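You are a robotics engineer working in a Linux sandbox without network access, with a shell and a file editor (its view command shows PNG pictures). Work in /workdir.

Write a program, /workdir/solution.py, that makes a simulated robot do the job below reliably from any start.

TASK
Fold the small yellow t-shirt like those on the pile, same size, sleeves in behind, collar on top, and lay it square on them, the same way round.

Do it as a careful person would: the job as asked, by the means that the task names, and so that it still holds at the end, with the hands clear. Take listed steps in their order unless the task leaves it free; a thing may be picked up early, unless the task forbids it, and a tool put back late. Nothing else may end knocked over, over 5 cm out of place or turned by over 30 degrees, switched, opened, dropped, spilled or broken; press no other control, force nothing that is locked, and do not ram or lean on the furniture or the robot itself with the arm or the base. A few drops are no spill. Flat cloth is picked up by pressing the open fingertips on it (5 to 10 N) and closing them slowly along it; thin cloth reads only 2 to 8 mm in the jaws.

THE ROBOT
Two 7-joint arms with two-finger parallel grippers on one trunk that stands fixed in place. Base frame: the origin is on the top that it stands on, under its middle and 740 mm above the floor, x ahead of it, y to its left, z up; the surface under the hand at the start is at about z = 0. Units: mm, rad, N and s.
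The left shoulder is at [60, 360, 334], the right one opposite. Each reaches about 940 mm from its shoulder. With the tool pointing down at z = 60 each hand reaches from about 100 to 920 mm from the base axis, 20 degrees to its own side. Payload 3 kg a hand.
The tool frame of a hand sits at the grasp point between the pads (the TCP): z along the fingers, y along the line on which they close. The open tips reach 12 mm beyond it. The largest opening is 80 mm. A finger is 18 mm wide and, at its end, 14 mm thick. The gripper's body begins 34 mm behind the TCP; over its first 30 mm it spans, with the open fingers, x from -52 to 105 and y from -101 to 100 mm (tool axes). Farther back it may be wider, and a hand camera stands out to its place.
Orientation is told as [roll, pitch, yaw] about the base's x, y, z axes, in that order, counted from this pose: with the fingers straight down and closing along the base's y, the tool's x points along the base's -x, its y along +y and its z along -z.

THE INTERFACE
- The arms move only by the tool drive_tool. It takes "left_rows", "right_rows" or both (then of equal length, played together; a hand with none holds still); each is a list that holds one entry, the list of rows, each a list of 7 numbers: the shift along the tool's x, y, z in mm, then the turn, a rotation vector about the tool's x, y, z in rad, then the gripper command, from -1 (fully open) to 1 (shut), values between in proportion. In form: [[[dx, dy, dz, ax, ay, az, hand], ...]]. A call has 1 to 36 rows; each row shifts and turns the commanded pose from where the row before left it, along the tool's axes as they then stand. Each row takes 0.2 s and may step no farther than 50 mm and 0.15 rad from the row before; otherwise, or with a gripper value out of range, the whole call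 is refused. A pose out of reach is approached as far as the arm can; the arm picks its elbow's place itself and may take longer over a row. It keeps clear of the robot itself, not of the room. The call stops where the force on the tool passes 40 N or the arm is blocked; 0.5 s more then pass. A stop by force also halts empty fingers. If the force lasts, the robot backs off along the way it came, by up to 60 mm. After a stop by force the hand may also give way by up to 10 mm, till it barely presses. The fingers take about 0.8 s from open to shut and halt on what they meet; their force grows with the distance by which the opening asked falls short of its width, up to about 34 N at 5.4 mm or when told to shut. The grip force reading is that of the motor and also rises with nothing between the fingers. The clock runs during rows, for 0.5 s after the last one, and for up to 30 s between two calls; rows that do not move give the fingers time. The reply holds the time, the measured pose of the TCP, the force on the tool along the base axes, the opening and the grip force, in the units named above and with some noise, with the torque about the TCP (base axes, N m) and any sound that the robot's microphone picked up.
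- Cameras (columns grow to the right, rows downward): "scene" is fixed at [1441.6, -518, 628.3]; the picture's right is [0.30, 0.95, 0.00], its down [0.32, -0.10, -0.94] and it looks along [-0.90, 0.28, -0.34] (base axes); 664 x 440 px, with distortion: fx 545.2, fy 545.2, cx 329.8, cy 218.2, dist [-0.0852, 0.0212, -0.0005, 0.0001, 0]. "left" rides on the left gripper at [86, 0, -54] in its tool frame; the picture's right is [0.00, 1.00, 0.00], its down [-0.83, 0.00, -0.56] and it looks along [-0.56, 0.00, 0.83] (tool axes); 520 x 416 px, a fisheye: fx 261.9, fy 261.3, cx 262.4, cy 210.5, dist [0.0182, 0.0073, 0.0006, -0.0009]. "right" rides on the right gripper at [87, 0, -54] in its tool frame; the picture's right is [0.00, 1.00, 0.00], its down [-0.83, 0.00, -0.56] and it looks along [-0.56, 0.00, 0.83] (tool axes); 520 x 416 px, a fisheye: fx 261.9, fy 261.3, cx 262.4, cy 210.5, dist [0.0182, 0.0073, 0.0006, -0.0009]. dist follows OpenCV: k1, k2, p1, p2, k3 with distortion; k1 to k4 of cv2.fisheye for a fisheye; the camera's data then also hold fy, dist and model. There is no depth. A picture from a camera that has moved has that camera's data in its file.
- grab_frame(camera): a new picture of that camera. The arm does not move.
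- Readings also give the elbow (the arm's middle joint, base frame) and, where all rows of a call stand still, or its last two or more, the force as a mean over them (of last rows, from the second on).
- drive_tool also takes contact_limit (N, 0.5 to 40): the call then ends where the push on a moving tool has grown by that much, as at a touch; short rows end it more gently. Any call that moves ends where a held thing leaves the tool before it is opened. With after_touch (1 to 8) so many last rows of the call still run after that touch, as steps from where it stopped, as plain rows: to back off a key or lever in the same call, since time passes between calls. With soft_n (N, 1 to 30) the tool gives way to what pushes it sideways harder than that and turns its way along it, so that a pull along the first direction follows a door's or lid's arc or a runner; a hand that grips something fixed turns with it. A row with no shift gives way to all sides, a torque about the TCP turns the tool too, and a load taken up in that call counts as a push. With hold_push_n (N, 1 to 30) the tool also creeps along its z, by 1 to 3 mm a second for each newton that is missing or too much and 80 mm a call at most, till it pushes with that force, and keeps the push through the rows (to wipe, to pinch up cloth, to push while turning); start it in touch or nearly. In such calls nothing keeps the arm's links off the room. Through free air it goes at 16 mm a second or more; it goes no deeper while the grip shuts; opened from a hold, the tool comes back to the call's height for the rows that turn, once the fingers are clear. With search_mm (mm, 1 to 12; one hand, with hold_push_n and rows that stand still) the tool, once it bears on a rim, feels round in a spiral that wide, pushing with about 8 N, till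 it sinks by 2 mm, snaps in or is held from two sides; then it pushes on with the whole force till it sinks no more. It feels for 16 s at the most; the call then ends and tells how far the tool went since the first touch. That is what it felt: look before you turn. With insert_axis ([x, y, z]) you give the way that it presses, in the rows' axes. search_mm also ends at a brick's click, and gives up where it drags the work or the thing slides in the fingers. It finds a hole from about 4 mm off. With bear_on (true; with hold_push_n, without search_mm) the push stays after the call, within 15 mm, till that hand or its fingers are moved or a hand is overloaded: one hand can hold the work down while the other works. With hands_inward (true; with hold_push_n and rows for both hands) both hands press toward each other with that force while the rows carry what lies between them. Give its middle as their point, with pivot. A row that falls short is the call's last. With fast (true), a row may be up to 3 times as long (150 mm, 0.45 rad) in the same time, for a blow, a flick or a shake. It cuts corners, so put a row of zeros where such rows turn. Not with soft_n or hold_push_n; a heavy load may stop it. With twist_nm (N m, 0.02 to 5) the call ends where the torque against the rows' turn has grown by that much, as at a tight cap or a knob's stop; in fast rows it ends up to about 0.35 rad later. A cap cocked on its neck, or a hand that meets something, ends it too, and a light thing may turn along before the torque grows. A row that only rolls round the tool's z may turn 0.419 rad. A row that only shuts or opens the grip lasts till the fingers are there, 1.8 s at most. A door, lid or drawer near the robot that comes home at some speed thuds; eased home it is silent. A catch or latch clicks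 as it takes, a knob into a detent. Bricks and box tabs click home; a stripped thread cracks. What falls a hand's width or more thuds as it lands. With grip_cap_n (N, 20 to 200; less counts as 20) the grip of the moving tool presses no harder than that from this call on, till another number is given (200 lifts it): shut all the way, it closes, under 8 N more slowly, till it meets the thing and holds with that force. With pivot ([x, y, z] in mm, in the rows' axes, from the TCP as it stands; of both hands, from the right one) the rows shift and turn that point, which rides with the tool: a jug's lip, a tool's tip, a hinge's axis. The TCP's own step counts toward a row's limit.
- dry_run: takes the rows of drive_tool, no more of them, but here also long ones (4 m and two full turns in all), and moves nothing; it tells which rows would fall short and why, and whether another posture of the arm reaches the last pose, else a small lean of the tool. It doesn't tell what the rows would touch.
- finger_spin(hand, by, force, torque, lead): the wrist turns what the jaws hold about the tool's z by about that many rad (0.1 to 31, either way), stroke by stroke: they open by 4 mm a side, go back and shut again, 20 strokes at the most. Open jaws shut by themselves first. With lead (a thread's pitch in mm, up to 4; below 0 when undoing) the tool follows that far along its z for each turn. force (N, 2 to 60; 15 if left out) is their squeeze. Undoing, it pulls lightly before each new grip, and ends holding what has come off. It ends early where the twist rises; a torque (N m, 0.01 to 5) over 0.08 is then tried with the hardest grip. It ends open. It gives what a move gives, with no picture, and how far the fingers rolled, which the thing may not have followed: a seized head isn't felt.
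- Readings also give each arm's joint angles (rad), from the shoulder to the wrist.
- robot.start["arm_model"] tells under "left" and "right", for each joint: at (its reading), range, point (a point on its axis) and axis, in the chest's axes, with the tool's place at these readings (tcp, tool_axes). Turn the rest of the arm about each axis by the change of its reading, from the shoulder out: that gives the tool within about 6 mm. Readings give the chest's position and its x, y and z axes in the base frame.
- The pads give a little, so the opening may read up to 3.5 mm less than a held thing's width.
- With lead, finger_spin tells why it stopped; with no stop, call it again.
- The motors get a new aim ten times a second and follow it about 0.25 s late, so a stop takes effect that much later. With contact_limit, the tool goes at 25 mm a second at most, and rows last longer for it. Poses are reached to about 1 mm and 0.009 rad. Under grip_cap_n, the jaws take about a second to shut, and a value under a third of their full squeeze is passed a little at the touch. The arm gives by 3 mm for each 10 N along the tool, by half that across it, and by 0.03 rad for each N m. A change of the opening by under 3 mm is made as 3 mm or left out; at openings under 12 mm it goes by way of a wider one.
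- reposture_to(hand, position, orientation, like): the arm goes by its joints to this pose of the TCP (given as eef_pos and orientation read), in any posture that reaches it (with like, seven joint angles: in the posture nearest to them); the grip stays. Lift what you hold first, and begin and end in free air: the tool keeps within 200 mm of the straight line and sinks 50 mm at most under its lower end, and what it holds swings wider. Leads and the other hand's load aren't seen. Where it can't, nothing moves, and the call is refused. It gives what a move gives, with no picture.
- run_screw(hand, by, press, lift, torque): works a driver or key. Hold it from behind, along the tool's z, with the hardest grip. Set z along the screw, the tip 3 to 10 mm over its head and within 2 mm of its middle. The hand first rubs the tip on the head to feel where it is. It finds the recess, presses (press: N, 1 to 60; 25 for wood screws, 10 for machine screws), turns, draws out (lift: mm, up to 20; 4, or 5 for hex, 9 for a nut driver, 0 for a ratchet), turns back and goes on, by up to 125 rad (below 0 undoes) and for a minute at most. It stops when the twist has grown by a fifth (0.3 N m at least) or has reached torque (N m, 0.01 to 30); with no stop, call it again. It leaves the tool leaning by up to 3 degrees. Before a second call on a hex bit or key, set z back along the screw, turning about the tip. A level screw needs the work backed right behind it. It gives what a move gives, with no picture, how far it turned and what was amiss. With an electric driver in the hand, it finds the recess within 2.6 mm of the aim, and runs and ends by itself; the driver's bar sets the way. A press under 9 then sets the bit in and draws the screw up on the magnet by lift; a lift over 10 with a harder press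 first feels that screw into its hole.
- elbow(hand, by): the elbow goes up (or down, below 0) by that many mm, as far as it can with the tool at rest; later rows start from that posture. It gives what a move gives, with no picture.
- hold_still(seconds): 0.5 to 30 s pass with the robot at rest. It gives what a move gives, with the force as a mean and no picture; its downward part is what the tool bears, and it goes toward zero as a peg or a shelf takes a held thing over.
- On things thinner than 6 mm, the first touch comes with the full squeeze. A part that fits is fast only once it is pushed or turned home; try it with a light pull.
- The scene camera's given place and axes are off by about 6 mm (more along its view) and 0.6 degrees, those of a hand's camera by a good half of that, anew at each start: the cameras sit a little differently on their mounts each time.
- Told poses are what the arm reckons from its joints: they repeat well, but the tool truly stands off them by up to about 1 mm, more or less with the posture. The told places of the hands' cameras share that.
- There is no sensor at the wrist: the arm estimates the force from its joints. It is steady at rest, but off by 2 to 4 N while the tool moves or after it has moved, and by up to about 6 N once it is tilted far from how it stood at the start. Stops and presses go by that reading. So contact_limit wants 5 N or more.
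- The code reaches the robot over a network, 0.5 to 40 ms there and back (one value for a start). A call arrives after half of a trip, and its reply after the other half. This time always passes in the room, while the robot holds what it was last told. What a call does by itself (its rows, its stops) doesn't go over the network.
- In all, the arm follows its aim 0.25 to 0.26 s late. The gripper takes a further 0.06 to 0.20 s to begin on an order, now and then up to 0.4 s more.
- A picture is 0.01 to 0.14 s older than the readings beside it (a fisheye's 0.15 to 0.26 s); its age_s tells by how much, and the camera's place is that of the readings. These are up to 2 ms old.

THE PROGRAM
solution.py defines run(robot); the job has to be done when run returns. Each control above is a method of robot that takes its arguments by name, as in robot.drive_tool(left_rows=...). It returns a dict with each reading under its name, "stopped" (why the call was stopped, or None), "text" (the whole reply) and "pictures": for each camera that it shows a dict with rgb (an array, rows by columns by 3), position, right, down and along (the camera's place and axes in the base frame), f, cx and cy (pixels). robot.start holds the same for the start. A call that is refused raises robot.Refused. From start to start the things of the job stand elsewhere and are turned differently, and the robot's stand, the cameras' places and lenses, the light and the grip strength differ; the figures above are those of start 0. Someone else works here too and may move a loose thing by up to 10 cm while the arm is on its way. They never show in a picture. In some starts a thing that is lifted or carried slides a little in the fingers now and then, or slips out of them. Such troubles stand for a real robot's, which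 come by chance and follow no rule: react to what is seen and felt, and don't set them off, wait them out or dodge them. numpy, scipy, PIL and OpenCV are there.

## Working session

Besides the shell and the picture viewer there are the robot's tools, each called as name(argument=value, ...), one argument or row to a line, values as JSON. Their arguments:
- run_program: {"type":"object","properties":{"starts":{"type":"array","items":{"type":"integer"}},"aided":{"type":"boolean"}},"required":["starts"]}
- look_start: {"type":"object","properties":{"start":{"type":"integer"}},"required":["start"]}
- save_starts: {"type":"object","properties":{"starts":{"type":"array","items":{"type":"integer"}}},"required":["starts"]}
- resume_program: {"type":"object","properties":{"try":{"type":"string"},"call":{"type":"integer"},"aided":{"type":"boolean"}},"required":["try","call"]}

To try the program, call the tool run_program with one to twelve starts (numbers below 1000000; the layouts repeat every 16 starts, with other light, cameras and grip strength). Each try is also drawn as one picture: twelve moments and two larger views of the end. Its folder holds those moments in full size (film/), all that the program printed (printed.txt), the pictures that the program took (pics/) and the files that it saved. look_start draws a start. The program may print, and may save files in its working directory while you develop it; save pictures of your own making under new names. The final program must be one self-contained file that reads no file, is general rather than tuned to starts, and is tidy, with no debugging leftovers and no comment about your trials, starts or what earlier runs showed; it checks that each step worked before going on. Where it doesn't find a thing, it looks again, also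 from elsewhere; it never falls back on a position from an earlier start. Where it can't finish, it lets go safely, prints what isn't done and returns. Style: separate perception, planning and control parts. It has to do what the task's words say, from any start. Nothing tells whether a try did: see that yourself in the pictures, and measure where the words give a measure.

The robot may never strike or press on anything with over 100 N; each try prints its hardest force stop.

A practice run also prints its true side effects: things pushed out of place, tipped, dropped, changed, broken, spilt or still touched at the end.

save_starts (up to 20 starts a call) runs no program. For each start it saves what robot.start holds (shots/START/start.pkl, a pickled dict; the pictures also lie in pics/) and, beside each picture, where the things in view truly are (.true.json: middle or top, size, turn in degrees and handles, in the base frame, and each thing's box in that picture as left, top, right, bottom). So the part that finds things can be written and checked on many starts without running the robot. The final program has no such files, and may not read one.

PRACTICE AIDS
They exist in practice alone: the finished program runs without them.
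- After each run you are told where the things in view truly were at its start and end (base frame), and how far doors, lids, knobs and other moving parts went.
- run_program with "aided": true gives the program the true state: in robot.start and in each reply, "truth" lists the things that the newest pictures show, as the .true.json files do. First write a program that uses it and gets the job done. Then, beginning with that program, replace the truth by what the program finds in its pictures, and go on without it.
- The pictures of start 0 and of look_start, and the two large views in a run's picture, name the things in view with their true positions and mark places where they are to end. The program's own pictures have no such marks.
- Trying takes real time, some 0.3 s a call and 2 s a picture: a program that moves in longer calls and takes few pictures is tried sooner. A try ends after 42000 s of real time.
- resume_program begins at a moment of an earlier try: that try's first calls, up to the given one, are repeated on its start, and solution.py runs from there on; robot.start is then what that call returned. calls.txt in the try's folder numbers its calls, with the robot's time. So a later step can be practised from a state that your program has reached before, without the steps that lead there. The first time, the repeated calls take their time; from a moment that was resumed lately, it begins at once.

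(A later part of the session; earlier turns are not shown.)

```bash
cd /workdir && cat src/32_ways.py src/35_kinematics.py
```

```text
# ---------------------------------------------------------------- planning: ways of the hands

SPEED = 240.0
PINCH_GAP = 44.0
LOOK_HEIGHT = 430.0
LOOK_SPAN = 260.0
ACROSS = np.pi / 2          # the hands stand side by side, the left one on the left
FOLD_BACK = ((221, 190, 0), (156, 165, 0.3), (110, 105, 0.5), (73, 58, 0.6), (31, 36, 0.6), (0, 28, 0.6))
LANDING = ((1.0, 220), (0.88, 183), (0.67, 138), (0.43, 96), (0.19, 58), (0.0, 32))
SPLAY = 0.22

# Both hands: the middle between them, their distance, the direction from the right one to the left one,
# how they tilt about that line, and how much they lean apart beyond their need.
Pair = namedtuple("Pair", "x y z span angle tilt splay speed", defaults=(ACROSS, 0.0, 0.0, SPEED))


def both(*pairs, **more):
    """Waypoints for the two hands. Their fingers close across the line between them; the cameras are outside."""
    steps = [pairs[0]]
    for a, b in zip(pairs, pairs[1:]):
        count = int(abs(b.angle - a.angle) / 0.34) + 1
        steps += [Pair(*values)._replace(speed=b.speed) for values in np.linspace(a, b, count + 1)[1:]]
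    return [{h: dict(more, pos=at(p[:2] + SIDE[h] * p.span / 2 * heading(p.angle), p.z), yaw=p.angle - np.pi * (h == "left"),
                     lean=(SIDE[h] * p.tilt, -np.clip((LOOK_SPAN - p.span) / 540, 0, 0.3) - p.splay), speed=p.speed)
             for h in HANDS} for p in steps]


def looking_way(centre):
    return both(Pair(np.clip(centre[0], 340, 380), np.clip(centre[1], -470, 470), LOOK_HEIGHT, LOOK_SPAN, splay=-0.1),
                gap=PINCH_GAP)


def approaching_way(grasp, room, gap):
    """Down to just above the cloth."""
    way = both(Pair(*grasp.centre, 320, max(grasp.span, 190), (grasp.angle + ACROSS) / 2),
               Pair(*grasp.centre, 150, grasp.span, grasp.angle), gap=gap)
    return way + [{h: dict(way[-1][h], pos=at(point, room.floor(point) + 42)) for h, point in grasp.points.items()}]


def lifting_way(grasp, goal):
    return both(Pair(*grasp.centre, 125, grasp.span, grasp.angle, speed=180), goal)


def nearest_x(room, y, span):
    """How near to the robot the two hands draw the cloth: as near as the arms' feet allow and the shirt needs."""
    offset = np.abs(np.abs(y + np.array([span, -span]) / 2) - SHOULDER["left"][1]).min()
    return max(SHOULDER["left"][0] + np.sqrt(max(200 ** 2 - offset ** 2, 105 ** 2)), room.table.front - 330)


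def spreading_station(room, span):
    """Where along the table the shirt can be drawn farthest from the edge, clear of the pile."""
    half = max(span / 2 + 50, 210)
    places = np.arange(min(room.free_to(160) - half, 0), -400, -5)
    return min(places, key=lambda y: nearest_x(room, y, span) - 0.02 * y + 3 * max(-230 - y - span / 2, 0)
               + 3 * max(room.table.right + half - y, 0), default=-400.0)


def folding_station(room):
    return min(-20.0, room.free_to(room.table.front - 235) - 240)


def spreading_ways(room, hung):
    """Ways that lower the hanging shirt past the table's edge and draw it over that edge towards the robot."""
    front, y, span = room.table.front, spreading_station(room, hung.span), hung.span
    for short, low in ((0, 24), (0, 45), (25, 45), (50, 45), (80, 60)):
        back = nearest_x(room, y, span) + short
        yield both(Pair(front + 55, y, hung.z - 40, span), Pair(front + 55, y, 290, span), Pair(back + 155, y, 120, span),
                   Pair(back + 50, y, low + 30, span, speed=150), Pair(back, y, low, span, speed=150))


def folding_way(room, hung):
    """Draws the lower side of the hanging shirt onto the table, then lays the front back over it.
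    The upper side hangs beyond the fingers and is tucked under on the way down."""
    front, y, span = room.table.front, hung.y, hung.span
    return both(Pair(front + 50, y, 370, span), Pair(front + 50, y, 230, span),
                *(Pair(front - 40 - back, y, z, span, tilt=tilt, speed=130 if tilt else SPEED) for back, z, tilt in FOLD_BACK))


def carrying_ways(grasp, pile):
    """Ways that lift the strip by its middle, so that it folds in half, and bring it in front of the pile."""
    x, y = grasp.centre
    for far in (480, 440, 520):
        yield both(Pair(x, y, 70, grasp.span, grasp.angle, speed=140),
                   Pair(x + 30, y + 40, pile.top + 240, grasp.span, grasp.angle, 0.0, SPLAY, 140),
                   Pair(far, min(y + 140, pile.centre[1]), pile.top + 250, grasp.span, ACROSS, 0.2, SPLAY),
                   Pair(far, pile.centre[1], pile.top + 260, grasp.span, pile.angle + ACROSS, 0.4, SPLAY))


def landing_ways(span, pile):
    """Ways that set the hem down at the pile's collar and lay both halves down from there."""
    end = pile.length / 2 - 6
    for begin in (-105, -85, -65):
        yield both(Pair(*pile.centre, pile.top + 260, span, pile.angle + ACROSS, 0.6, SPLAY, 200),
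                   *(Pair(*pile.place(end + share * (begin - end)), pile.top + z, span, pile.angle + ACROSS, 0.7, SPLAY, 110)
                     for share, z in LANDING))


def trailing_way(room, hand):
    """Lays the shirt that hangs from one hand along the table, with the other hand high beside it."""
    x, y = room.table.front - 160, np.clip(room.free_to(200) - 230, -200, 0)
    way = both(*(Pair(x, y + SIDE[hand] * (along - LOOK_SPAN / 2), 420, LOOK_SPAN) for along in (-170, 60, 170)))
    for step, z in zip(way, (420, 150, 45)):
        step[hand]["pos"][2] = z
        step[OTHER[hand]]["pos"][2] = max(z, 240)
    return way


# ---------------------------------------------------------------- planning: arm postures

MAST = np.array([-15.0, 0.0])
HAND_BODY = np.array([[x, y, z] for x in (-32, 32) for y, z in ((-101, -95), (-101, -38), (-55, -38), (55, -38), (101, -38),
                                                                (101, -95))] + [[108, 0, -40], [-54, 0, -34]], float)
HAND_BALLS = np.array([[0, -72, -68], [0, 0, -68], [0, 72, -68], [85, 0, -60], [0, 0, -140], [0, 0, -225]], float)
FOREARM_BALLS = ((0, 0), (0, 75), (0.3, 45), (0.6, 10), (1, 0))     # share of the way to the elbow, sideways bulge
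BALL_RADII = np.array([34, 45, 34, 24, 48, 50, 52, 52, 56, 62, 72, 62, 62, 62, 62], float)
HAND_PART, WRIST_PART, FOREARM_PART, UPPER_PART, ELBOW_BALL = slice(5), slice(8), slice(11), slice(11, None), 10
COLUMN_RADIUS, MAST_RADIUS = 63.0, 25.0
MAX_STEP, MAX_TURN, YAW_STEP, LEAN_STEP = 49.0, 0.148, 0.115, 0.09
LEAN_STEPS = np.array([(0, 0)] + [r * heading(k * np.pi / 4) for r in (0.03, LEAN_STEP) for k in range(8)])

Posture = namedtuple("Posture", "pos yaw lean frame gap joints balls")


def ball_gaps(a, radii_a, b, radii_b):
    return norm(a[:, :, None] - b[:, None]) - radii_a[:, None] - radii_b


def column_gap(hand, balls, radii):
    """How near balls come to the column that carries an arm."""
    offset = balls - SHOULDER[hand]
    return (np.hypot(norm(offset[..., :2]), np.maximum(offset[..., 2], 0)) - radii).min(1) - COLUMN_RADIUS


def middle_yaw(hand, xy):
    return angle_of(np.asarray(xy[:2]) - SHOULDER[hand][:2]) - 0.6 * SIDE[hand]


def hand_yaw(hand, xy, closing):
    """Of the two yaws that close the fingers along a line, the one nearer the middle of the wrist's range."""
    middle = middle_yaw(hand, xy)
    return middle + wrap(angle_of(closing) - np.pi / 2 - middle, np.pi)


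class Chain:
    """One arm's kinematics, to foresee its postures. The methods work on many postures at once."""

    def __init__(self, hand, model, chest):
        self.hand = hand
        self.rest = np.array(model["at"])
        self.points = np.array(model["point"]) + chest
        self.axes = unit(model["axis"])
        self.tcp = np.array(model["tcp"]) + chest
        self.frame = Rotation.from_matrix(np.array(model["tool_axes"]).T).as_matrix()
        self.range = np.array(model["range"])

    def forward(self, joints):
        steps = Rotation.from_rotvec(((joints - self.rest)[..., None] * self.axes).reshape(-1, 3)).as_matrix()
        steps = steps.reshape(-1, 7, 3, 3)
        turn, shift, points, axes = np.tile(np.eye(3), (len(joints), 1, 1)), 0.0, [], []
        for i in range(7):
            points.append(turn @ self.points[i] + shift)
            axes.append(turn @ self.axes[i])
            turn = turn @ steps[:, i]
            shift = points[i] - turn @ self.points[i]
        return turn @ self.tcp + shift, turn @ self.frame, np.stack(points, 1), np.stack(axes, 1)

    def step(self, joints, pos, frames, shares=(0.5, 1.0, 1.0), held=()):
        """Joint angles for poses near by, with the least joint motion."""
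        for share in shares:
            p, f, points, axes = self.forward(joints)
            jac = np.concatenate([np.cross(axes, p[:, None] - points) / 1000, axes], 2)
            jac[:, held] = 0
            turn = Rotation.from_matrix(frames @ f.transpose(0, 2, 1)).as_rotvec()
            error = share * np.concatenate([(pos - p) / 1000, turn], 1)[..., None]
            change = jac @ np.linalg.solve(jac.transpose(0, 2, 1) @ jac + 1e-4 * np.eye(6), error)
            joints = joints + change[..., 0]
        return joints

    def upright(self, pos, frame, yaw):
        """Joint angles for a pose, with the elbow in the upright plane through the shoulder."""
        side = -SIDE[self.hand]
        bearing = angle_of((pos - 200 * frame[:, 2] - SHOULDER[self.hand])[:2])
        seed = np.array([[side * bearing, -0.1, 0, 2.1, 0, 1.2, side * (bearing - yaw)]])
        joints = self.step(seed, pos, frame[None], shares=[0.2] * 6 + [0.5] * 6 + [1.0] * 3, held=[2])[0]
        return np.clip(joints, *self.range.T)

    def body(self, joints):
        """The TCP, the corners of the hand, and balls that cover the arm from the hand to the shoulder."""
        pos, frames, points, axes = self.forward(joints)
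        shoulder, wrist, elbow, bulge = SHOULDER[self.hand], points[:, 5], points[:, 3], -SIDE[self.hand] * axes[:, 5]
        arm = [wrist + (elbow - wrist) * share + bulge * out for share, out in FOREARM_BALLS]
        arm += [shoulder + (points[:, 2] - shoulder) * share for share in (0.7, 0.35)]
        arm += [shoulder + axes[:, 1] * out for out in (-55, 55)]
        corners, balls = (pos[:, None] + local @ frames.transpose(0, 2, 1) for local in (HAND_BODY, HAND_BALLS))
        return pos, corners, np.concatenate([balls, np.stack(arm, 1)], 1)

    def strains(self, joints, pos, other, room):
        """The arm's balls, and how near it comes to each of its limits: 0 is easy, 1 is too near."""
        tcp, corners, balls = self.body(joints)
        gaps = ball_gaps(balls, BALL_RADII, other.balls[None], BALL_RADII)
        gaps[:, HAND_PART, HAND_PART] += 18
        wrist, forearm = ((balls[:, part], BALL_RADII[part]) for part in (WRIST_PART, FOREARM_PART))
        trunk = np.min([ball_gaps(*wrist, balls[:, UPPER_PART], BALL_RADII[UPPER_PART]).min((1, 2)),
                        column_gap(self.hand, *wrist), column_gap(OTHER[self.hand], *forearm) - 15,
                        *(column_gap(hand, corners, 16.0) for hand in HANDS),
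                        (norm(balls[..., :2] - MAST) - BALL_RADII).min(1) - MAST_RADIUS], 0)
        ground = (corners[..., 2] - room.ground(corners[..., :2])).min(1)
        margin = np.minimum(joints - self.range[:, 0], self.range[:, 1] - joints).min(1)
        return balls, np.maximum(np.column_stack([
            (62 - gaps.min((1, 2))) / 50, (45 - trunk) / 40, (24 - ground) / 18, (0.25 - margin) / 0.24,
            (1.0 - joints[:, 3]) / 0.55, (-60 - balls[:, ELBOW_BALL, 0]) / 85, (norm(tcp - pos) - 5) / 8,
            (np.abs(joints[:, 2]) - 0.5) / 1.0, (np.abs(joints[:, 4]) - 1.0) / 1.2]), 0)

    def advance(self, now, pos, yaw, gap, lean, level, other, room):
        """The posture one row on, with the lean that suits the arm best, and its greatest strain."""
        wish = lean - now.lean
        steps = np.vstack([LEAN_STEPS, wish * min(1, LEAN_STEP / max(norm(wish), 1e-9))])
        frames = rpy(yaw=yaw) @ Rotation.from_rotvec(np.column_stack([now.lean + steps, 0 * steps[:, 0]])).as_matrix()
        joints = self.step(np.tile(now.joints, (len(steps), 1)), pos, frames)
        balls, strains = self.strains(joints, pos, other, room)
        roll = 1 + 200 * level * np.exp(-(max(pos[2] - 40, 0) / 70) ** 2)
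        cost = (steps - wish) ** 2 @ [roll, 1] + 0.3 * (steps ** 2).sum(1) + 3 * (strains ** 2).sum(1)
        best = np.argmin(cost + 1e6 * (Rotation.from_matrix(now.frame.T @ frames).magnitude() > MAX_TURN))
        return Posture(pos, yaw, now.lean + steps[best], frames[best], gap, joints[best], balls[best]), strains[best].max()


def plan_rows(chains, room, start, way, level):
    """Postures, row by row, through waypoints; and the greatest strain on the way.
    A waypoint gives pos, yaw, gap, lean and speed for each hand that moves; a pose that is left out stays."""
    now, rows, worst, leaning = dict(start), {h: [] for h in way[0]}, 0.0, False
    for points in way:
        begin = {h: np.r_[now[h].pos, now[h].yaw] for h in points}
        shift = {h: np.r_[w.get("pos", now[h].pos), w.get("yaw", now[h].yaw)] - begin[h] for h, w in points.items()}
        step = min(0.2 * min(w.get("speed", SPEED) for w in points.values()), MAX_STEP)
        needed = np.ceil(max(max(norm(s[:3]) / step, abs(s[3]) / YAW_STEP, 1) for s in shift.values()) - 1e-6)
        done, extra = 0.0, 8 if level and points is way[-1] else 0
        while done < needed or (leaning and extra):
            extra -= done >= needed
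            done, leaning = min(done + (1 / 3 if leaning else 1), needed), False
            for hand, w in points.items():
                pose, before = begin[hand] + shift[hand] * done / needed, now[hand]
                now[hand], strain = chains[hand].advance(before, pose[:3], pose[3], w.get("gap", before.gap),
                                                         w.get("lean", (0.0, 0.0)), level, now[OTHER[hand]], room)
                rows[hand].append(now[hand])
                worst = max(worst, strain)
                leaning |= norm(now[hand].lean - before.lean) > 0.08 and (strain > 0.4 or level and pose[2] < 60)
    return rows, max(worst, *(level * abs(now[h].lean[0]) / 0.08 for h in rows))
```

```bash
cd /workdir && cat src/40_control.py src/45_handling.py src/50_task.py
```

```text
# ---------------------------------------------------------------- control: the arms

MAX_ROWS = 36
SHUT = 0.0
THINNEST = 1.2              # an opening that shows cloth between shut fingers


class Arms:
    """Moves the hands through waypoints in the base frame."""

    def __init__(self, robot, room):
        self.robot, self.room = robot, room
        self.state = dict(robot.start)
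        chest = np.array(self.state["chest position"])
        self.chains = {h: Chain(h, robot.start["arm_model"][h], chest) for h in HANDS}
        self.aim = {}
        for hand in HANDS:
            self.take_reading(hand, SHUT if self.state[hand + "_grasp_force"] > 10 else self.width(hand))

    def pos(self, hand):
        return np.array(self.state[hand + "_eef_pos"], float)

    def width(self, hand):
        return self.state[hand + "_grip_width"]

    def holds(self, hand):
        return self.aim[hand].gap == SHUT and self.width(hand) > THINNEST

    def force(self, hand):
        return np.array(self.state[hand + "_ft_force"], float)

    def joints(self, hand):
        return np.array(self.state[hand + "_joint angles"], float)

    def picture(self, camera):
        return self.robot.grab_frame(camera=camera)["pictures"][camera]

    def take_reading(self, hand, gap):
        """Goes on from where the hand truly is."""
        frame = rpy(*self.state[hand + "_orientation"])
        near = self.aim[hand].yaw if hand in self.aim else middle_yaw(hand, self.pos(hand))
        yaw = near + wrap(np.arctan2(frame[1, 0] + frame[0, 1], frame[0, 0] - frame[1, 1]) + np.pi - near)
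        self.aim[hand] = Posture(self.pos(hand), yaw, turn_between(rpy(yaw=yaw), frame)[:2], frame, gap, None, None)

    def postures(self):
        return {h: self.aim[h]._replace(joints=self.joints(h), balls=self.chains[h].body(self.joints(h)[None])[2][0])
                for h in HANDS}

    def plan(self, way, level=False):
        return plan_rows(self.chains, self.room, self.postures(), way, level)

    def move(self, *ways, level=False, most=1.25):
        """Plays the first of the ways that is easy, else the easiest. With level, the fingertips end side by side."""
        rows, strain = None, np.inf
        for way in ways:
            if strain > 0.9:
                rows, strain = min((rows, strain), self.plan(way, level), key=lambda plan: plan[1])
        if strain > most:
            raise Trouble("the arms cannot follow the way safely")
        for first in range(0, max(map(len, rows.values())), MAX_ROWS):
            if not self.drive({h: r[first:first + MAX_ROWS] for h, r in rows.items()}):
                raise Trouble(self.state["stopped"] or "a move fell short")

    def drive(self, postures, **options):
        rows = {}
        for hand, sequence in postures.items():
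            listed = []
            for posture in sequence:
                last, self.aim[hand] = self.aim[hand], posture
                row = (*(last.frame.T @ (posture.pos - last.pos)), *turn_between(last.frame, posture.frame),
                       np.clip(1 - posture.gap / 40, -1, 1))
                listed.append([float(v) for v in row])
            rows[hand + "_rows"] = [listed]
        self.state.update(self.robot.drive_tool(**rows, **options))
        arrived = not self.state["stopped"]
        for hand in postures:
            off = norm(self.aim[hand].pos - self.pos(hand))
            if off > 2.5 or options or self.state["stopped"]:
                self.take_reading(hand, self.aim[hand].gap)
            arrived &= off < 14
        return arrived

    def grip(self, hands, gap):
        return self.drive({h: [self.aim[h]._replace(gap=gap)] for h in hands})

    def travel(self, hand, pos, yaw, tilt=0.0):
        """Goes through free air by the joints, into the posture with the elbow on top."""
        pos, frame = np.asarray(pos, float), rpy(0, tilt, yaw)
        like = self.chains[hand].upright(pos, frame, yaw)
        try:
            self.state.update(self.robot.reposture_to(
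                hand=hand, position=pos.tolist(), orientation=[0.0, tilt, float(wrap(yaw))], like=like.tolist()))
        except self.robot.Refused:
            return False
        self.aim[hand] = self.aim[hand]._replace(yaw=yaw)
        self.take_reading(hand, self.aim[hand].gap)
        return norm(self.pos(hand) - pos) < 10

    def touch(self, hand, force):
        """Goes straight down till the fingertips press with that force. Tells whether they do."""
        aim = self.aim[hand]
        self.drive({hand: [aim._replace(pos=at(aim.pos, z)) for z in np.arange(aim.pos[2] - 4, 5, -4)[:MAX_ROWS]]},
                   contact_limit=force)
        return bool(self.state["stopped"])

    def straighten(self, free):
        """Brings elbows that have drifted back on top. Unless the hands are free, they rest meanwhile."""
        for hand, aim in self.aim.items():
            if abs(self.joints(hand)[2]) > 0.35 and not (free and self.travel(hand, aim.pos, aim.yaw, aim.lean[1])):
                self.state.update(self.robot.elbow(hand=hand, by=250))


# ---------------------------------------------------------------- control: handling cloth

SURVEY_HEIGHT, SURVEY_TILT = 440.0, 0.3
CARRY_GAP = 50.0
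FOUR_PLIES = 5.0            # an opening that shows a flap in the fingers too


class Handling:
    """Looks at cloth, pinches and moves it. Raises Trouble where a step falls short."""

    def __init__(self, arms, room):
        self.arms, self.room = arms, room

    def rise(self, height):
        aims = self.arms.aim
        if min(aim.pos[2] for aim in aims.values()) < height - 20:
            self.arms.move([{h: dict(pos=at(aim.pos, max(aim.pos[2], height))) for h, aim in aims.items()}], most=np.inf)

    def overlook(self, places):
        """Brings hands high above places, with their cameras looking straight down."""
        arms = self.arms
        self.rise(400)
        for hand in 2 * sorted(places, key=lambda h: SIDE[h] * (arms.pos(h)[1] - places[h][1])):
            goal = at(places[hand], SURVEY_HEIGHT)
            if norm(arms.pos(hand) - goal) > 10 or abs(arms.aim[hand].yaw) > 0.1:
                arms.travel(hand, goal, 0.0, SURVEY_TILT)

    def picture_of(self, place):
        """A picture from straight above a place, by the hand on that side."""
        hand = "left" if place[1] > -100 else "right"
        aside = place[1] - SIDE[hand] * max(450, SIDE[hand] * place[1] + 150)
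        self.overlook({hand: (place[0] + 110, place[1]), OTHER[hand]: (400, aside)})
        return self.arms.picture(hand)

    def look(self, centre):
        """Both hands' pictures from above a place."""
        way = looking_way(centre)
        if any(norm(self.arms.pos(h) - way[0][h]["pos"]) > 15 for h in HANDS):
            self.arms.move(way, most=2.0)
        self.arms.straighten(free=True)
        return [self.arms.picture(hand) for hand in HANDS]

    def feel_height(self, place):
        """The height of what lies at a place, by a light touch."""
        hand = min(HANDS, key=lambda h: norm(self.arms.pos(h)[:2] - place))
        self.arms.move([{hand: dict(pos=at(place, 130), gap=PINCH_GAP)}], level=True)
        self.arms.touch(hand, 6)
        height = self.arms.pos(hand)[2] - 11
        self.rise(200)
        return height

    def first_in_reach(self, grasps):
        for grasp in grasps:
            if abs(grasp.angle - ACROSS) < ACROSS + 0.25 and all(map(self.room.firm, grasp.points.values())):
                way = approaching_way(grasp, self.room, PINCH_GAP)
                way.append({h: dict(point, pos=point["pos"] - [0, 0, 18]) for h, point in way[-1].items()})
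                if self.arms.plan(way, level=True)[1] < 0.8:
                    return grasp
        return None

    def nip(self, hands, gap, force, deeper):
        """Presses the open fingertips on the cloth and closes them along it."""
        arms = self.arms
        for hand in hands:
            arms.touch(hand, force)
        arms.drive({h: [arms.aim[h]._replace(pos=arms.aim[h].pos - [0, 0, deeper], gap=g) for g in (gap, SHUT)] for h in hands})
        for _ in range(3):
            if max(map(arms.width, hands)) > 18:
                arms.grip(hands, SHUT)

    def pinch(self, grasp, gap=PINCH_GAP, force=6.0, deeper=1.2, least=THINNEST):
        """Takes the cloth with both hands. A hand that has too little in it tries once more."""
        arms = self.arms
        arms.move(approaching_way(grasp, self.room, gap), level=True)
        self.nip(HANDS, gap, force, deeper)
        missed = [h for h in HANDS if arms.width(h) <= least]
        if missed:
            arms.grip(missed, gap)
            arms.drive({h: [arms.aim[h]._replace(pos=arms.aim[h].pos + [0, 0, 14])] for h in missed})
            self.nip(missed, gap, force + 2, deeper)
        if min(map(arms.width, HANDS)) <= least:
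            raise Trouble("the fingers did not get hold of the cloth")

    def carry(self, *ways):
        """Moves cloth that both hands hold."""
        self.arms.move(*ways)
        if not all(map(self.arms.holds, HANDS)):
            raise Trouble("the cloth slipped out of the fingers")

    def let_go(self, away=(0, 0), gap=PINCH_GAP):
        """Opens the fingers and draws them out of the cloth."""
        aims = self.arms.aim.items()
        self.arms.move([{h: dict(gap=gap, lean=aim.lean) for h, aim in aims},
                        {h: dict(pos=aim.pos + at(away, 24), lean=aim.lean, speed=110) for h, aim in aims},
                        {h: dict(pos=aim.pos + at(away, 120), lean=(0, aim.lean[1])) for h, aim in aims}], most=np.inf)

    def stretch(self, hung):
        """Draws the hands apart till the cloth between them pulls. Gives their pose when it is just taut."""
        pulls = []
        while hung.span < 470:
            hung = hung._replace(span=hung.span + 26)
            self.carry(both(hung))
            pulls.append(self.arms.force("right")[1] - self.arms.force("left")[1])
            gain = pulls[-1] - np.clip(np.median(pulls[:-1] or [0]), -2, 2)
            if gain > 5:
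                return hung._replace(span=max(hung.span - 22 - 2.2 * gain, 150))
        return hung._replace(span=hung.span - 20)

    def spread(self, grasp):
        """Lets the shirt hang from two points and lays it out on the table."""
        self.pinch(grasp)
        hung = Pair(self.room.table.front - 85, spreading_station(self.room, 370), 400 if grasp.taut else 480,
                    grasp.taut + 4 if grasp.taut else max(grasp.span, 170))
        self.carry(lifting_way(grasp, hung))
        self.carry(*spreading_ways(self.room, hung if grasp.taut else self.stretch(hung)))
        laid = Grasp(*(self.arms.pos(h)[:2] for h in HANDS))
        self.let_go()
        return laid

    def fold_sides(self, grasp):
        """Folds both sides of the shirt, with the sleeves, in behind its front."""
        self.pinch(grasp)
        hung = Pair(self.room.table.front - 85, folding_station(self.room), 400, grasp.taut)
        self.carry(lifting_way(grasp, hung))
        self.carry(folding_way(self.room, hung))
        laid = Grasp(*(self.arms.pos(h)[:2] for h in HANDS))
        self.let_go((25, 0), gap=30)
        return laid

    def stack(self, grasp):
        """Folds the strip in half by lifting it at its middle, and lays it on the pile."""
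        arms, pile = self.arms, self.room.pile
        self.pinch(grasp, CARRY_GAP, force=7.0, deeper=1.8, least=FOUR_PLIES)
        self.carry(*carrying_ways(grasp, pile))
        arms.straighten(free=False)
        if pile_has_moved([arms.picture(hand) for hand in HANDS], pile):
            raise Trouble("the pile has been moved")
        self.carry(*landing_ways(grasp.span, pile))
        self.let_go(28 * heading(pile.angle), gap=30)

    def put_down(self):
        """Lays whatever the hands still hold on the table, and lets go."""
        arms = self.arms
        hand = max(HANDS, key=lambda h: arms.holds(h) * arms.width(h))
        try:
            if arms.holds(hand) and arms.pos(hand)[2] > 100:
                way = trailing_way(self.room, hand)
                self.rise(330)
                arms.move(way[:1], most=2.0)
                arms.grip([OTHER[hand]], PINCH_GAP)
                arms.move(way[1:], most=2.0)
        finally:
            self.let_go()


# ---------------------------------------------------------------- the task

MAX_STEPS = 36
MAX_STACKINGS = 4
USUAL_PILE_HEIGHT = 40.0    # till it has been felt
NOT_STACKED = "the shirt does not lie folded on the pile"


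class Lost(Exception):
    """Something that the job needs cannot be found."""


class Job:
    """Looks at the shirt again and again, and each time takes the step that its state calls for."""

    def __init__(self, robot):
        self.room = Room()
        self.arms = Arms(robot, self.room)
        self.hands = Handling(self.arms, self.room)
        self.random = np.random.default_rng(1)
        self.place = None           # where the shirt is expected
        self.last = None            # where it was last held
        self.sides_folded = False
        self.blind_steps = self.foldings = self.stackings = 0
        self.undone = [NOT_STACKED]

    def survey(self):
        """Finds the table, the pile and its height, and roughly the shirt."""
        room = self.room
        for x, y in ((400, 315), (460, 380), (420, 220)):
            self.hands.overlook({h: (x, y * SIDE[h]) for h in HANDS})
            pictures = [self.arms.picture(hand) for hand in HANDS]
            room.table = find_table(View(pictures))
            if room.table:
                break
        else:
            raise Lost("the table was not found")
        shirt = sight_shirt(pictures, room.table, 20)
        self.place = shirt.shape.centre if shirt else np.array([340.0, 0.0])
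        piles = [find_pile(picture, room.table, USUAL_PILE_HEIGHT) for picture in pictures]
        room.pile = piles[0] or piles[1] or self.seek_pile([], USUAL_PILE_HEIGHT)

    def seek_pile(self, likely, top):
        for place in likely + [(300, y) for y in (250, 500, 0, -250, -500)]:
            pile = find_pile(self.hands.picture_of(place), self.room.table, top)
            if pile:
                return pile
        raise Lost("the pile was not found")

    def measure_pile(self):
        """Feels how high the pile is and takes a close look at it."""
        room = self.room
        for _ in range(3):
            room.pile = self.seek_pile([room.pile.centre], room.pile.top)
            top = self.hands.feel_height(room.pile.place(40))
            if top > RIM_DROP:
                room.pile = self.seek_pile([room.pile.centre], top)
                return
        raise Lost("the pile could not be felt")

    def seek_shirt(self):
        height = 10 if self.sides_folded else 4
        for place in [self.place] + [(340, y) for y in (0, -400, 400)]:
            shirt = sight_shirt(self.hands.look(place), self.room.table, height)
            if shirt and not shirt.whole:
                shirt = sight_shirt(self.hands.look(shirt.shape.centre), self.room.table, height)
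            if shirt:
                self.place = shirt.shape.centre
                return shirt
        raise Lost("the yellow shirt was not found on the table")

    def step(self):
        """One step towards the folded shirt on the pile."""
        self.undone = [NOT_STACKED]
        if self.sides_folded:
            self.measure_pile()
        shirt = self.seek_shirt()
        if self.sides_folded:
            strip = shirt.folded(-1)
            if max(strip_flaws(strip).values()) < 0.9 + 0.1 * self.foldings:
                return self.stack(strip)
        self.sides_folded, lie = False, fit_shirt(shirt.shape)
        score = lie.score if lie else 0
        if score > 350 and lie.face_up(shirt.trees):
            grasp = self.hands.first_in_reach(folding_grasps(lie))
            if grasp:
                return self.fold_sides(grasp)
        return self.spread(shirt, lie if score > 150 else None)

    def spread(self, shirt, lie):
        grasps = spreading_grasps(lie, lie.face_up(shirt.trees)) if lie else []
        grasps += opening_grasps(shirt.shape, self.last, lambda: self.random.normal(0, 0.08 * min(self.blind_steps, 5)))
        grasp = self.hands.first_in_reach(sorted(grasps, key=lambda g: g.distance(self.last) < FRESH))
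        if not grasp:
            raise Trouble("no two corners of the shirt are within reach")
        self.blind_steps = 0 if grasp.taut else self.blind_steps + 1
        self.last = grasp
        self.last = self.hands.spread(grasp)
        self.place = self.last.centre

    def fold_sides(self, grasp):
        self.last = self.hands.fold_sides(grasp)
        self.place, self.sides_folded = self.last.centre, True
        self.foldings += 1

    def stack(self, strip):
        pile, self.last = self.room.pile, None
        self.hands.stack(carrying_grasp(strip, pile))
        self.place, self.sides_folded = pile.centre, False
        self.stackings += 1
        shirt = sight_shirt([self.hands.picture_of(pile.centre)], self.room.table, pile.top + RIM_DROP)
        flaws = final_flaws(shirt and shirt.folded(1), pile)
        self.undone = ["the shirt is on the pile, but " + flaw for flaw, measure in flaws.items() if measure > 1]

    def recover(self):
        for _ in range(2):
            try:
                return self.hands.put_down()
            except Trouble as trouble:
                print("While letting go:", trouble)

    def work(self):
        self.survey()
        for steps_left in range(MAX_STEPS, 0, -1):
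            try:
                self.step()
            except Trouble as trouble:
                print("Starting this step anew:", trouble)
                self.recover()
            if not self.undone or NOT_STACKED not in self.undone and (self.stackings == MAX_STACKINGS or steps_left < 10):
                return


def run(robot):
    job = Job(robot)
    try:
        job.work()
    except (Lost, Trouble, robot.Refused) as reason:
        job.undone.append(str(reason))
        job.recover()
    print("Not done: " + "; ".join(job.undone) if job.undone else "The shirt lies folded on the pile.")
```

```bash
cd /workdir && cat dev/watch.py dev/x1.py dev/b.sh dev/build.py dev/masks.py tmp/t.py dev/v2.py dev/end.py dev/f.sh; ls runs | tail -30
```

```text
def after(owner, name):
    def deco(g):
        f = getattr(owner, name) if owner else globals()[name]
        def call(*a, **k):
            r = f(*a, **k); g(r, *a, **k); return r
        setattr(owner, name, call) if owner else globals().__setitem__(name, call)
    return deco


def before(owner, name):
    def deco(g):
        f = getattr(owner, name)
        def call(*a, **k):
            g(*a, **k); return f(*a, **k)
        setattr(owner, name, call)
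    return deco


def shoot(tag, marks=(), lines=()):
    s = LAST["shirt"]; L = LAST.pop("lie", None)
    snap(s.view.rgb, tag + ("_%d" % L.score if L else ""), None, marks, truth(), list(lines) + ([L.edge] if L and L.score > 150 else []))
    np.savez_compressed("m%02d" % LAST["shot"], mask=s.shape.mask, trees=s.trees, front=s.shape.front)


@after(None, "sight_shirt")
def _(r, *a): LAST["shirt"] = r or LAST.get("shirt")
@after(None, "fit_shirt")
def _(r, *a): LAST["lie"] = r
@after(Job, "seek_shirt")
def _(r, J): show(J.arms, "LOOK %d" % (LAST["shot"] + 1), ())
@after(Job, "survey")
def _(r, J): print("table", J.room.table.front, J.room.table.right, "free", J.room.free_to(160).round(), "stations", round(spreading_station(J.room, 370)), round(folding_station(J.room)))
@after(Job, "measure_pile")
def _(r, J): p = J.room.pile; print("   pile", p.centre.round(), np.degrees(p.angle).round(1), p.length.round(), p.width.round(), round(p.top), "true", PILES[START % 16])
@after(None, "strip_flaws")
def _(r, s): print("   STRIP", {k.split()[1]: round(float(v), 2) for k, v in r.items()}, s and (s.length.round(), s.width.round(), np.ptp(s.sides()[1:], axis=0)[[0, 3, 6, 9, 11]].round(), "collar", s.collar_offset(), "print", s.local(s.trees.mean(0)).round(), "at", s.centre.round(), np.degrees(s.angle).round()))
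@after(None, "final_flaws")
def _(r, s, p):
    print("   FINAL", {" ".join(k.split()[1:3]): round(float(v), 2) for k, v in r.items()})
    if s:
        o = p.local(s.shape.edge)
        print("   size %d x %d widths %s fill %.3f bulge %d collar %d turn %.1f from %s to %s" % (s.length, s.width, np.ptp(s.sides()[1:], axis=0)[[0, 2, 4, 6, 9, 11]].round(), s.fill, s.bulge(), s.collar_offset(), np.degrees(wrap(s.angle - p.angle)), o.min(0).round(), o.max(0).round()))
    c = PILES[START % 16]
    shoot("end", lines=[np.array(c[:2]) + turned(np.array([(1, 1), (1, -1), (-1, -1), (-1, 1)]) * [114.5, 94.5], np.radians(c[2] - 90))])
@before(Handling, "spread")
def _(H, g): print("  spread taut", g.taut and round(g.taut), "span", round(g.span), "angle", round(np.degrees(g.angle)), "score", round(LAST["lie"].score)); shoot("p" if g.taut else "g", g.points.values())
@before(Handling, "fold_sides")
def _(H, g): print("  Z taut", round(g.taut), "span", round(g.span), "angle", round(np.degrees(g.angle)), "score", round(LAST["lie"].score)); shoot("Z", g.points.values())
@before(Handling, "stack")
def _(H, g, *a): print("  U span", round(g.span), "angle", round(np.degrees(g.angle))); shoot("U", g.points.values())
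@after(Handling, "stack")
def _(r, H, *a): H.arms.picture("scene"); show(H.arms, "   stacked", ())
@after(Handling, "nip")
def _(r, H, hands, *a): show(H.arms, "   nip", hands)
@after(Handling, "stretch")
def _(r, H, hung): show(H.arms, "   stretched %d" % r.span)
@before(Handling, "let_go")
def _(H, *a, **k): show(H.arms, "   let go")
@after(Arms, "plan")
def _(r, A, way, level=False):
    rows, s = r
    if s > .8 and len(rows) == 2:
        S = np.array([[A.chains[h].strains(p.joints[None], p.pos, o, A.room)[1][0] for p, o in zip(rows[h], rows[OTHER[h]])] for h in HANDS]); j, i, k = np.unravel_index(S.argmax(), S.shape)
        print("   ~ plan %.2f" % s, "level" * level, "lr"[j], "gap trunk ground limit stretch wall miss q3 q5".split()[k], "%d/%d" % (i, len(S[0])), rows[HANDS[j]][i].pos.round(), rows[HANDS[j]][i].joints.round(1))


_run = run
setup = lambda: None


def run(robot):
    global START
    START = int(os.getcwd().split("start")[-1]); setup()
    _run(Spy(robot))
    builtins.print(open("log.txt").read().split("\n")[-2], "real %d" % (time.time() - T0))

MAX_STACKINGS, MAX_STEPS = 1, 11


def setup():
    global SPLAY
    SPLAY = .4 if START % 16 in (4, 0) else .22
cd /workdir; python3 dev/build.py src/[1-5]*.py dev/dbg.py dev/watch.py "$@"; date
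import sys, json, pickle
model = json.dumps(pickle.load(open('/workdir/shots/0/start.pkl', 'rb'))['arm_model'])
open('/workdir/solution.py', 'w').write(''.join(open(f).read() for f in sys.argv[1:]).replace('MODELHERE', model))
compile(open('/workdir/solution.py').read(), 's', 'exec')
exec(open('/workdir/dev/off.py').read())
def masks(spec):
    for d in sum([sorted(glob.glob('/workdir/runs/'+g+'*')) for g in spec.split(',')],[]):
        for f in sorted(glob.glob(d+'/m*.npz')):
            z=np.load(f); n=f[-6:-4]; v=glob.glob(d+'/v'+n+'_*')[0]
            yield d.split('/')[-1].replace('_start',':')+' '+n, v.split('_')[2].split('.')[0], Shape(z['mask'],float(z['front'])), z['trees'], cv2.imread(v)
def tile(S,im,k=1.0,W=280):
    c=int(np.clip(to_cell(S.centre)[1],W//2,im.shape[1]-W//2)); t=cv2.resize(im[65:290,c-W//2:c+W//2],None,fx=k,fy=k,interpolation=cv2.INTER_AREA)
    return t, lambda p: tuple(int(v) for v in ((to_cell(p)+.5-[65,c-W//2])*k)[::-1])
def save(ims,cols):
    ims=ims+[ims[0]*0]*(-len(ims)%cols); cv2.imwrite('/workdir/tmp/a.png',np.vstack([np.hstack(ims[k:k+cols]) for k in range(0,len(ims),cols)]))
exec(open('/workdir/dev/masks.py').read())
ims=[]
for name,kind,S,trees,im in masks('024'):
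    L=fit_shirt(S)
    if L.score<80 or kind in('U','end'): continue
    t,px=tile(S,im,.72)
    for m,c in (((128,18),(0,0,255)),((118,372),(255,255,255)),((200,310),(0,120,0))):
        for s in (1,-1):
            p,f=L.locate(np.array(m)*[s,1])
            if f>0: cv2.circle(t,px(p),2,c,-1); cv2.putText(t,'%d'%(f*100),px(p+[-8,-25]),0,.45,c,2)
    cv2.putText(t,name[4:]+' %d'%L.score,(3,157),0,.4,(0,0,0),1); ims.append(t)
save(ims,7)
import sys,glob,os,cv2,numpy as np
# usage: v2.py RUNDIRGLOB scale cols [first last]
fs=sum([sorted(glob.glob(d+'/v[0-9]*.png')) for g in sys.argv[1].split(',') for d in sorted(glob.glob(('/workdir/tmp/fake/' if g[0]=='f' else '/workdir/runs/')+g+'*'))],[])
sc=float(sys.argv[2]); cols=int(sys.argv[3]); lo,hi=(int(sys.argv[4]),int(sys.argv[5])) if len(sys.argv)>5 else (0,99); W=int(os.environ.get('W',280)); ims=[]
for f in fs:
    if not lo<=int(os.path.basename(f)[1:3])<=hi: continue
    im=cv2.imread(f); b,g,r=np.moveaxis(im.astype(float),2,0); m=((g-b)/(g+b+8)>.22)&(r>g); m[285:]=0
    c=int(np.clip(np.percentile(np.nonzero(m)[1],[1,99]).mean() if m.any() else 400,W//2,im.shape[1]-W//2))
    im=cv2.resize(im[65:290,c-W//2:c+W//2],None,fx=sc,fy=sc,interpolation=cv2.INTER_CUBIC if sc>1 else cv2.INTER_AREA)
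    cv2.putText(im,f.split('/')[-2].replace('_start',':')+' '+os.path.basename(f)[1:-4],(3,13),0,.45,(0,0,255),1); ims.append(im)
ims+=[ims[0]*0]*(-len(ims)%cols)
cv2.imwrite('/workdir/tmp/a.png',np.vstack([np.hstack(ims[k:k+cols]) for k in range(0,len(ims),cols)]))
import sys,cv2,json,glob,numpy as np
exec(open('/workdir/dev/dbg.py').read().split('\n')[[l.startswith('PILES') for l in open('/workdir/dev/dbg.py').read().split('\n')].index(True)])
ims=[]; W,Hh=int(sys.argv[3]) if len(sys.argv)>3 else 300,0
def crop(f,p,half,H):
    c=json.load(open(f[:-3]+'json')); im=cv2.imread(f)
    r=np.array(p,float)-c['position']; x,y,z=(r@c[k] for k in ('right','down','along'))
    s=1/z if 'scene' in f else np.arctan2(np.hypot(x,y),z)/np.hypot(x,y)
    if 'scene' in f: s*=1-.0852*((x*s)**2+(y*s)**2)
    u,v=x*s*c['f']+c['cx'],y*s*c['f']+c['cy']; k=W/2/(half*c['f']/np.linalg.norm(r))
    return cv2.warpAffine(im,np.array([[k,0,W/2-k*u],[0,k,H/2-k*v]]),(W,H),flags=cv2.INTER_CUBIC)
for d in sum([sorted(glob.glob('/workdir/runs/'+g+'*')) for g in sys.argv[1].split(',')],[]):
    p=PILES[int(d.split('start')[1])%16]; L=sorted(glob.glob(d+'/pics/*_left.png'))
    for f in sorted(glob.glob(d+'/pics/*_scene.png'))[1:]:
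        g=[l for l in L if l>f]
        if not g: continue
        a=cv2.warpAffine(crop(g[0],(*p[:2],55),160,W),cv2.getRotationMatrix2D((W/2,W/2),270-p[2],1),(W,W))
        im=np.vstack([a,crop(f,(*p[:2],45),175,W*3//5)]); cv2.putText(im,d.split('/')[-1],(3,13),0,.45,(0,0,255),1); ims.append(im)
cols=int(sys.argv[2]); ims+=[ims[0]*0]*(-len(ims)%cols)
cv2.imwrite('/workdir/tmp/a.png',np.vstack([np.hstack(ims[k:k+cols]) for k in range(0,len(ims),cols)]))
# usage: f.sh SEED START START [pre]
cd /workdir/sim; export OMP_NUM_THREADS=1 OPENBLAS_NUM_THREADS=1
LAYERS=1 timeout 560 python3 try.py $2 $1 $4 > ../tmp/o1 2>&1 &
LAYERS=1 timeout 560 python3 try.py $3 $1 $4 > ../tmp/o2 2>&1; wait; tail -12 ../tmp/o1; tail -12 ../tmp/o2
016_start0
016_start12
016_start15
016_start2
016_start4
016_start8
017_start12
018_start12
019_start12
020_start12
021_start12
022_start12
023_start16
023_start17
023_start18
023_start19
023_start20
023_start21
023_start22
023_start25
023_start27
023_start29
023_start31
023_start8
024_start0
024_start12
024_start15
024_start4
024_start6
024_start8
```

```bash
cd /workdir && python3 dev/v2.py 024_start6,024_start8,024_start15 0.7 8 && cat dev/dbg.py | head -110; grep -v "~ plan" runs/024_start8/log.txt | cut -c1-170 | head -70
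```

```text
import time, pickle, os
T0 = time.time()
import builtins


def print(*a, **k):
    k.pop('flush', None)
    with open('log.txt', 'a') as f:
        builtins.print(*a, file=f, **k)


LAST = {"truth": None, "calls": 0, "corners": None, "shot": 0}
MODEL = '''MODELHERE'''


class Spy:
    def __init__(self, robot):
        self._r = robot
        self.Refused = robot.Refused
        self.start = dict(robot.start)
        if "arm_model" not in self.start:
            import json
            self.start["arm_model"] = json.loads(MODEL)

    def __getattr__(self, name):
        f = getattr(self._r, name)

        def call(**kw):
            r = f(**kw)
            LAST["calls"] += 1
            if "time_s" in r:
                LAST["t"] = r["time_s"]
            if name == "grab_frame":
                LAST["truth"] = r.get("truth")
            if name == "elbow":
                h = kw["hand"]
                print("   ~", name, h, "t", r["time_s"], np.round(r[h + "_joint angles"], 1).tolist(), flush=True)
            if r.get("stopped") and not ("contact_limit" in kw and "as was asked" in r["stopped"]):
                print("   !! #%d" % LAST["calls"], r["stopped"][:120], r["left_eef_pos"], r["right_eef_pos"], flush=True)
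            for h in HANDS:
                if h + "_elbow" in r and name == "drive_tool" and r[h + "_elbow"][0] < -145:
                    print("   !! elbow", h, r[h + "_elbow"], flush=True)
            return r
        return call


_drive = Arms.drive


def drive(self, poses, **o):
    want = {h: p[-1].pos for h, p in poses.items()}
    ok = _drive(self, poses, **o)
    if not ok and not self.state["stopped"] and not o:
        print("   !! short #%d" % LAST["calls"], {h: (want[h].round().tolist(), self.pos(h).round().tolist(), np.round(self.state[h + "_joint angles"], 1).tolist()) for h in want}, flush=True)
        print("      ", [l for l in self.state["text"].split("\n") if not l.startswith(("left_", "right_", "chest", "time_s"))])
    return ok


Arms.drive = drive


def show(A, tag="", hands=HANDS):
    s = A.state
    print("%s #%d t=%.1f real=%.0f" % (tag, LAST["calls"], s["time_s"], time.time() - T0), *[f"{h[0]}: {np.round(s[h+'_eef_pos']).astype(int).tolist()} F{s[h+'_ft_force']} w{s[h+'_grip_width']}" for h in hands], flush=True)


PILES = {0:(284,188,60),1:(324,456,86),2:(343,318,113),3:(261,118,115),4:(291,416,117),5:(259,178,71),6:(299,481,85),7:(342,236,83),8:(258,98,123),9:(316,295,64),10:(310,245,77),11:(349,407,86),12:(304,263,90),13:(333,419,66),14:(313,217,83),15:(238,542,98)}


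def start_id(robot):
    table = {654: 0, 436: 1, 537: 2, 554: 3, 553: 4, 357: 6, 556: 8, 573: 9, 549: 10, 437: 11, 620: 12, 488: 13, 600: 14, 435: 15}
    p = robot.start["left_eef_pos"]
    if round(p[0]) in (484, 485):
        return 5 if p[1] < 100 else 7
    return table.get(round(p[0]), 0)


def truth(A=None, cam=None, say=True):
    if cam:
        A.picture(cam)
    for t in LAST["truth"] or []:
        if "yellow" in t["name"]:
            if say:
                print("   truth", np.round(t["own_corners"]).astype(int).tolist(), "neck", np.round(t["neck"]).astype(int).tolist(), "open", t["lies_open"], "top", t["top_z"], flush=True)
            return np.array(t["own_corners"] + [t["neck"]])


def snap(im, tag, mask=None, marks=(), corners=None, lines=()):
    im = np.ascontiguousarray(im.astype(np.uint8))
    if mask is not None and mask.any():
        cv2.drawContours(im, cv2.findContours(mask.astype(np.uint8), cv2.RETR_EXTERNAL, cv2.CHAIN_APPROX_NONE)[0], -1, (255, 255, 255), 1)
    cell = lambda p: tuple(int(round(v)) for v in ((np.array(p[:2]) - [BOX[0], BOX[2]]) / RES)[::-1])
    for p in marks:
        cv2.circle(im, cell(p), 4, (255, 0, 0), 2)
    for l in lines:
        cv2.polylines(im, [np.array([cell(p) for p in l])], True, (255, 0, 255), 1)
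    if corners is not None:
        for p, n in zip(corners, ("H1", "H2", "S1", "S2", "N")):
            cv2.circle(im, cell(p), 2, (0, 0, 0), -1)
            cv2.putText(im, n, cell(p), 0, 0.4, (0, 0, 0), 1)
    LAST["shot"] += 1
    cv2.imwrite("v%02d_%s.png" % (LAST["shot"], tag), im[:, :, ::-1])
table 516.0 -900.0 free -26.0 stations -331 -240
LOOK 1 #9 t=9.9 real=8
  spread taut None span 160 angle 80 score -550
   truth [[405, -182, 3], [346, -200, 2], [331, -128, 1], [372, -316, 2]] neck [300, -220, 2] open 0.22 top 65.0
   nip #13 t=23.2 real=123 l: [414, -139, 22] F[-0.3, 0.3, 1.9] w5.8 r: [382, -296, 21] F[0.5, -1.3, 4.3] w5.2
   stretched 237 #18 t=29.2 real=165 l: [430, -195, 479] F[0.1, -3.5, -1.6] w5.6 r: [430, -467, 480] F[0.3, 2.9, 0.7] w3.2
   let go #19 t=34.1 real=199 l: [231, -227, 45] F[0.4, -0.9, -0.6] w5.6 r: [231, -464, 44] F[-0.8, -0.2, 0.9] w3.2
LOOK 2 #24 t=41.1 real=213
  spread taut None span 195 angle 117 score 294
   truth [[350, -359, 17], [340, -205, 30], [345, -122, 6], [206, -493, 1]] neck [406, -340, 2] open 0.47 top 40.0
   nip #28 t=54.9 real=279 l: [336, -141, 16] F[-0.1, -0.7, 2.4] w4.2 r: [423, -316, 16] F[0.0, -3.1, 4.0] w5.6
   stretched 187 #30 t=58.6 real=304 l: [430, -220, 481] F[0.2, -3.1, 0.3] w4.2 r: [431, -440, 480] F[0.1, 2.2, 0.6] w3.2
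   let go #31 t=63.2 real=336 l: [252, -227, 24] F[0.1, -0.6, -0.2] w4.2 r: [254, -414, 24] F[3.6, -0.3, 1.3] w3.2
LOOK 3 #35 t=67.4 real=350
  spread taut None span 236 angle 177 score 264
   truth [[559, -402, -143], [535, -207, -49], [234, -213, 14], [510, -439, 26]] neck [265, -417, 16] open 0.54 top 35.0
   nip #39 t=79.2 real=386 l: [249, -222, 16] F[0.2, -0.4, 2.2] w4.0 r: [487, -234, 16] F[2.3, -0.4, 3.5] w3.8
   stretched 227 #41 t=84.3 real=427 l: [431, -201, 480] F[-0.5, -3.1, -0.7] w3.8 r: [431, -462, 479] F[-0.3, 2.6, -1.5] w3.6
   let go #42 t=89.8 real=469 l: [236, -227, 24] F[0.5, -1.3, -0.1] w3.8 r: [235, -456, 23] F[1.9, -0.1, 0.7] w3.6
LOOK 4 #47 t=95.4 real=489
  spread taut None span 259 angle 171 score 243
   truth [[481, -454, 12], [307, -504, 23], [201, -198, 10], [531, -424, -112]] neck [462, -226, 2] open 0.67 top 34.0
   nip #51 t=110.8 real=563 l: [217, -221, 16] F[0.0, 0.1, 3.0] w5.6 r: [472, -257, 15] F[0.3, -0.7, 4.8] w2.2
   stretched 255 #54 t=116.8 real=608 l: [429, -179, 479] F[0.5, -8.5, -1.6] w4.0 r: [432, -484, 480] F[0.5, 8.3, -1.1] w2.2
   let go #55 t=122.2 real=649 l: [221, -222, 24] F[1.4, -0.3, -0.6] w4.0 r: [216, -484, 24] F[2.2, -0.8, 1.1] w2.2
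LOOK 5 #59 t=126.5 real=663
  spread taut None span 361 angle 67 score 217
   truth [[522, -416, -82], [523, -193, 0], [211, -207, 18], [403, -581, 6]] neck [224, -465, 4] open 0.73 top 40.0
   nip #63 t=140.2 real=725 l: [486, -209, 16] F[1.0, -0.4, 2.8] w2.6 r: [345, -543, 16] F[0.6, -1.8, 5.4] w4.8
   stretched 431 #68 t=146.2 real=773 l: [430, -98, 480] F[-0.4, -2.9, -0.9] w2.4 r: [431, -563, 479] F[0.3, 3.2, -1.5] w3.2
   let go #69 t=151.3 real=814 l: [185, -85, 25] F[1.2, -0.9, -0.1] w2.4 r: [185, -517, 25] F[1.9, -0.1, 0.7] w3.2
LOOK 6 #73 t=155.5 real=826
Starting this step anew: no two corners of the shirt are within reach
   let go #73 t=155.5 real=827 l: [339, -169, 430] F[0.2, -0.8, 0.0] w44.4 r: [340, -431, 431] F[1.2, -1.1, 0.0] w44.0
LOOK 6 #77 t=159.0 real=830
  spread taut 350 span 325 angle 129 score 440
   truth [[393, -244, 9], [200, -55, 2], [451, -218, 4], [242, -531, 1]] neck [330, -450, 3] open 0.55 top 33.0
   nip #81 t=172.8 real=893 l: [191, -71, 16] F[-0.4, -1.4, 3.3] w4.4 r: [393, -326, 16] F[-0.7, -0.3, 1.5] w4.0
   let go #83 t=180.4 real=963 l: [186, -166, 25] F[-0.6, -1.3, 0.1] w4.2 r: [185, -520, 23] F[1.4, 0.9, -0.1] w3.8
LOOK 7 #87 t=184.3 real=985
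  spread taut None span 404 angle 139 score 117
   truth [[194, -432, 27], [194, -167, 12], [275, -455, 9], [501, -428, 7]] neck [292, -562, 7] open 0.48 top 32.0
   nip #91 t=194.3 real=1059 l: [181, -171, 18] F[0.2, 0.5, 2.5] w4.2 r: [485, -435, 15] F[-0.8, -1.6, 6.7] w3.4
   stretched 461 #95 t=200.1 real=1120 l: [430, -90, 481] F[1.0, -1.4, -1.1] w4.0 r: [430, -572, 478] F[0.9, 0.0, -1.0] w3.2
   let go #96 t=205.0 real=1193 l: [186, -75, 25] F[1.0, -0.5, 1.7] w4.0 r: [185, -538, 24] F[1.4, -1.8, 0.0] w3.2
LOOK 8 #100 t=209.1 real=1217
  spread taut 350 span 315 angle 144 score 385
   truth [[368, -233, 9], [157, -82, 5], [452, -170, 6], [188, -535, 17]] neck [381, -424, 5] open 0.59 top 27.0
   nip #104 t=219.6 real=1267 l: [176, -100, 16] F[0.6, 0.8, 2.8] w4.8 r: [430, -285, 15] F[-0.4, -0.4, 2.6] w3.4
   let go #106 t=227.6 real=1347 l: [188, -168, 26] F[0.6, -4.2, 0.4] w4.4 r: [187, -524, 23] F[0.6, 3.1, 0.3] w3.2
LOOK 9 #110 t=232.4 real=1371
  spread taut None span 359 angle 145 score 91
   truth [[164, -415, 25], [179, -160, 11], [267, -458, 9], [492, -373, 8]] neck [291, -532, 6] open 0.49 top 37.0
   nip #114 t=243.8 real=1452 l: [183, -167, 15] F[-0.5, -0.7, 2.5] w4.4 r: [478, -375, 14] F[0.3, 0.8, 5.1] w3.4
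   stretched 469 #120 t=251.1 real=1521 l: [430, -88, 480] F[0.1, -2.7, -1.4] w4.2 r: [430, -575, 479] F[0.3, 1.7, 0.3] w3.2
   let go #121 t=256.2 real=1575 l: [186, -75, 25] F[0.8, -0.9, -0.7] w4.2 r: [185, -545, 23] F[2.4, 0.7, 0.0] w3.2
LOOK 10 #125 t=260.1 real=1588
  spread taut None span 293 angle 178 score 258
   truth [[351, -242, 9], [104, -173, 4], [427, -163, 6], [189, -555, 16]] neck [376, -416, 3] open 0.55 top 42.0
   nip #129 t=271.3 real=1620 l: [116, -164, 15] F[-0.8, 0.1, 2.5] w2.8 r: [409, -172, 16] F[1.4, -1.5, 5.6] w3.2
   stretched 326 #133 t=278.4 real=1687 l: [431, -146, 480] F[-0.2, -6.4, -1.1] w2.8 r: [431, -514, 480] F[0.3, 5.7, -0.8] w3.2
   let go #134 t=283.6 real=1728 l: [186, -190, 24] F[0.3, 0.1, -0.4] w2.8 r: [186, -515, 24] F[1.0, -1.0, 0.2] w3.2
Not done: the shirt does not lie folded on the pile
```

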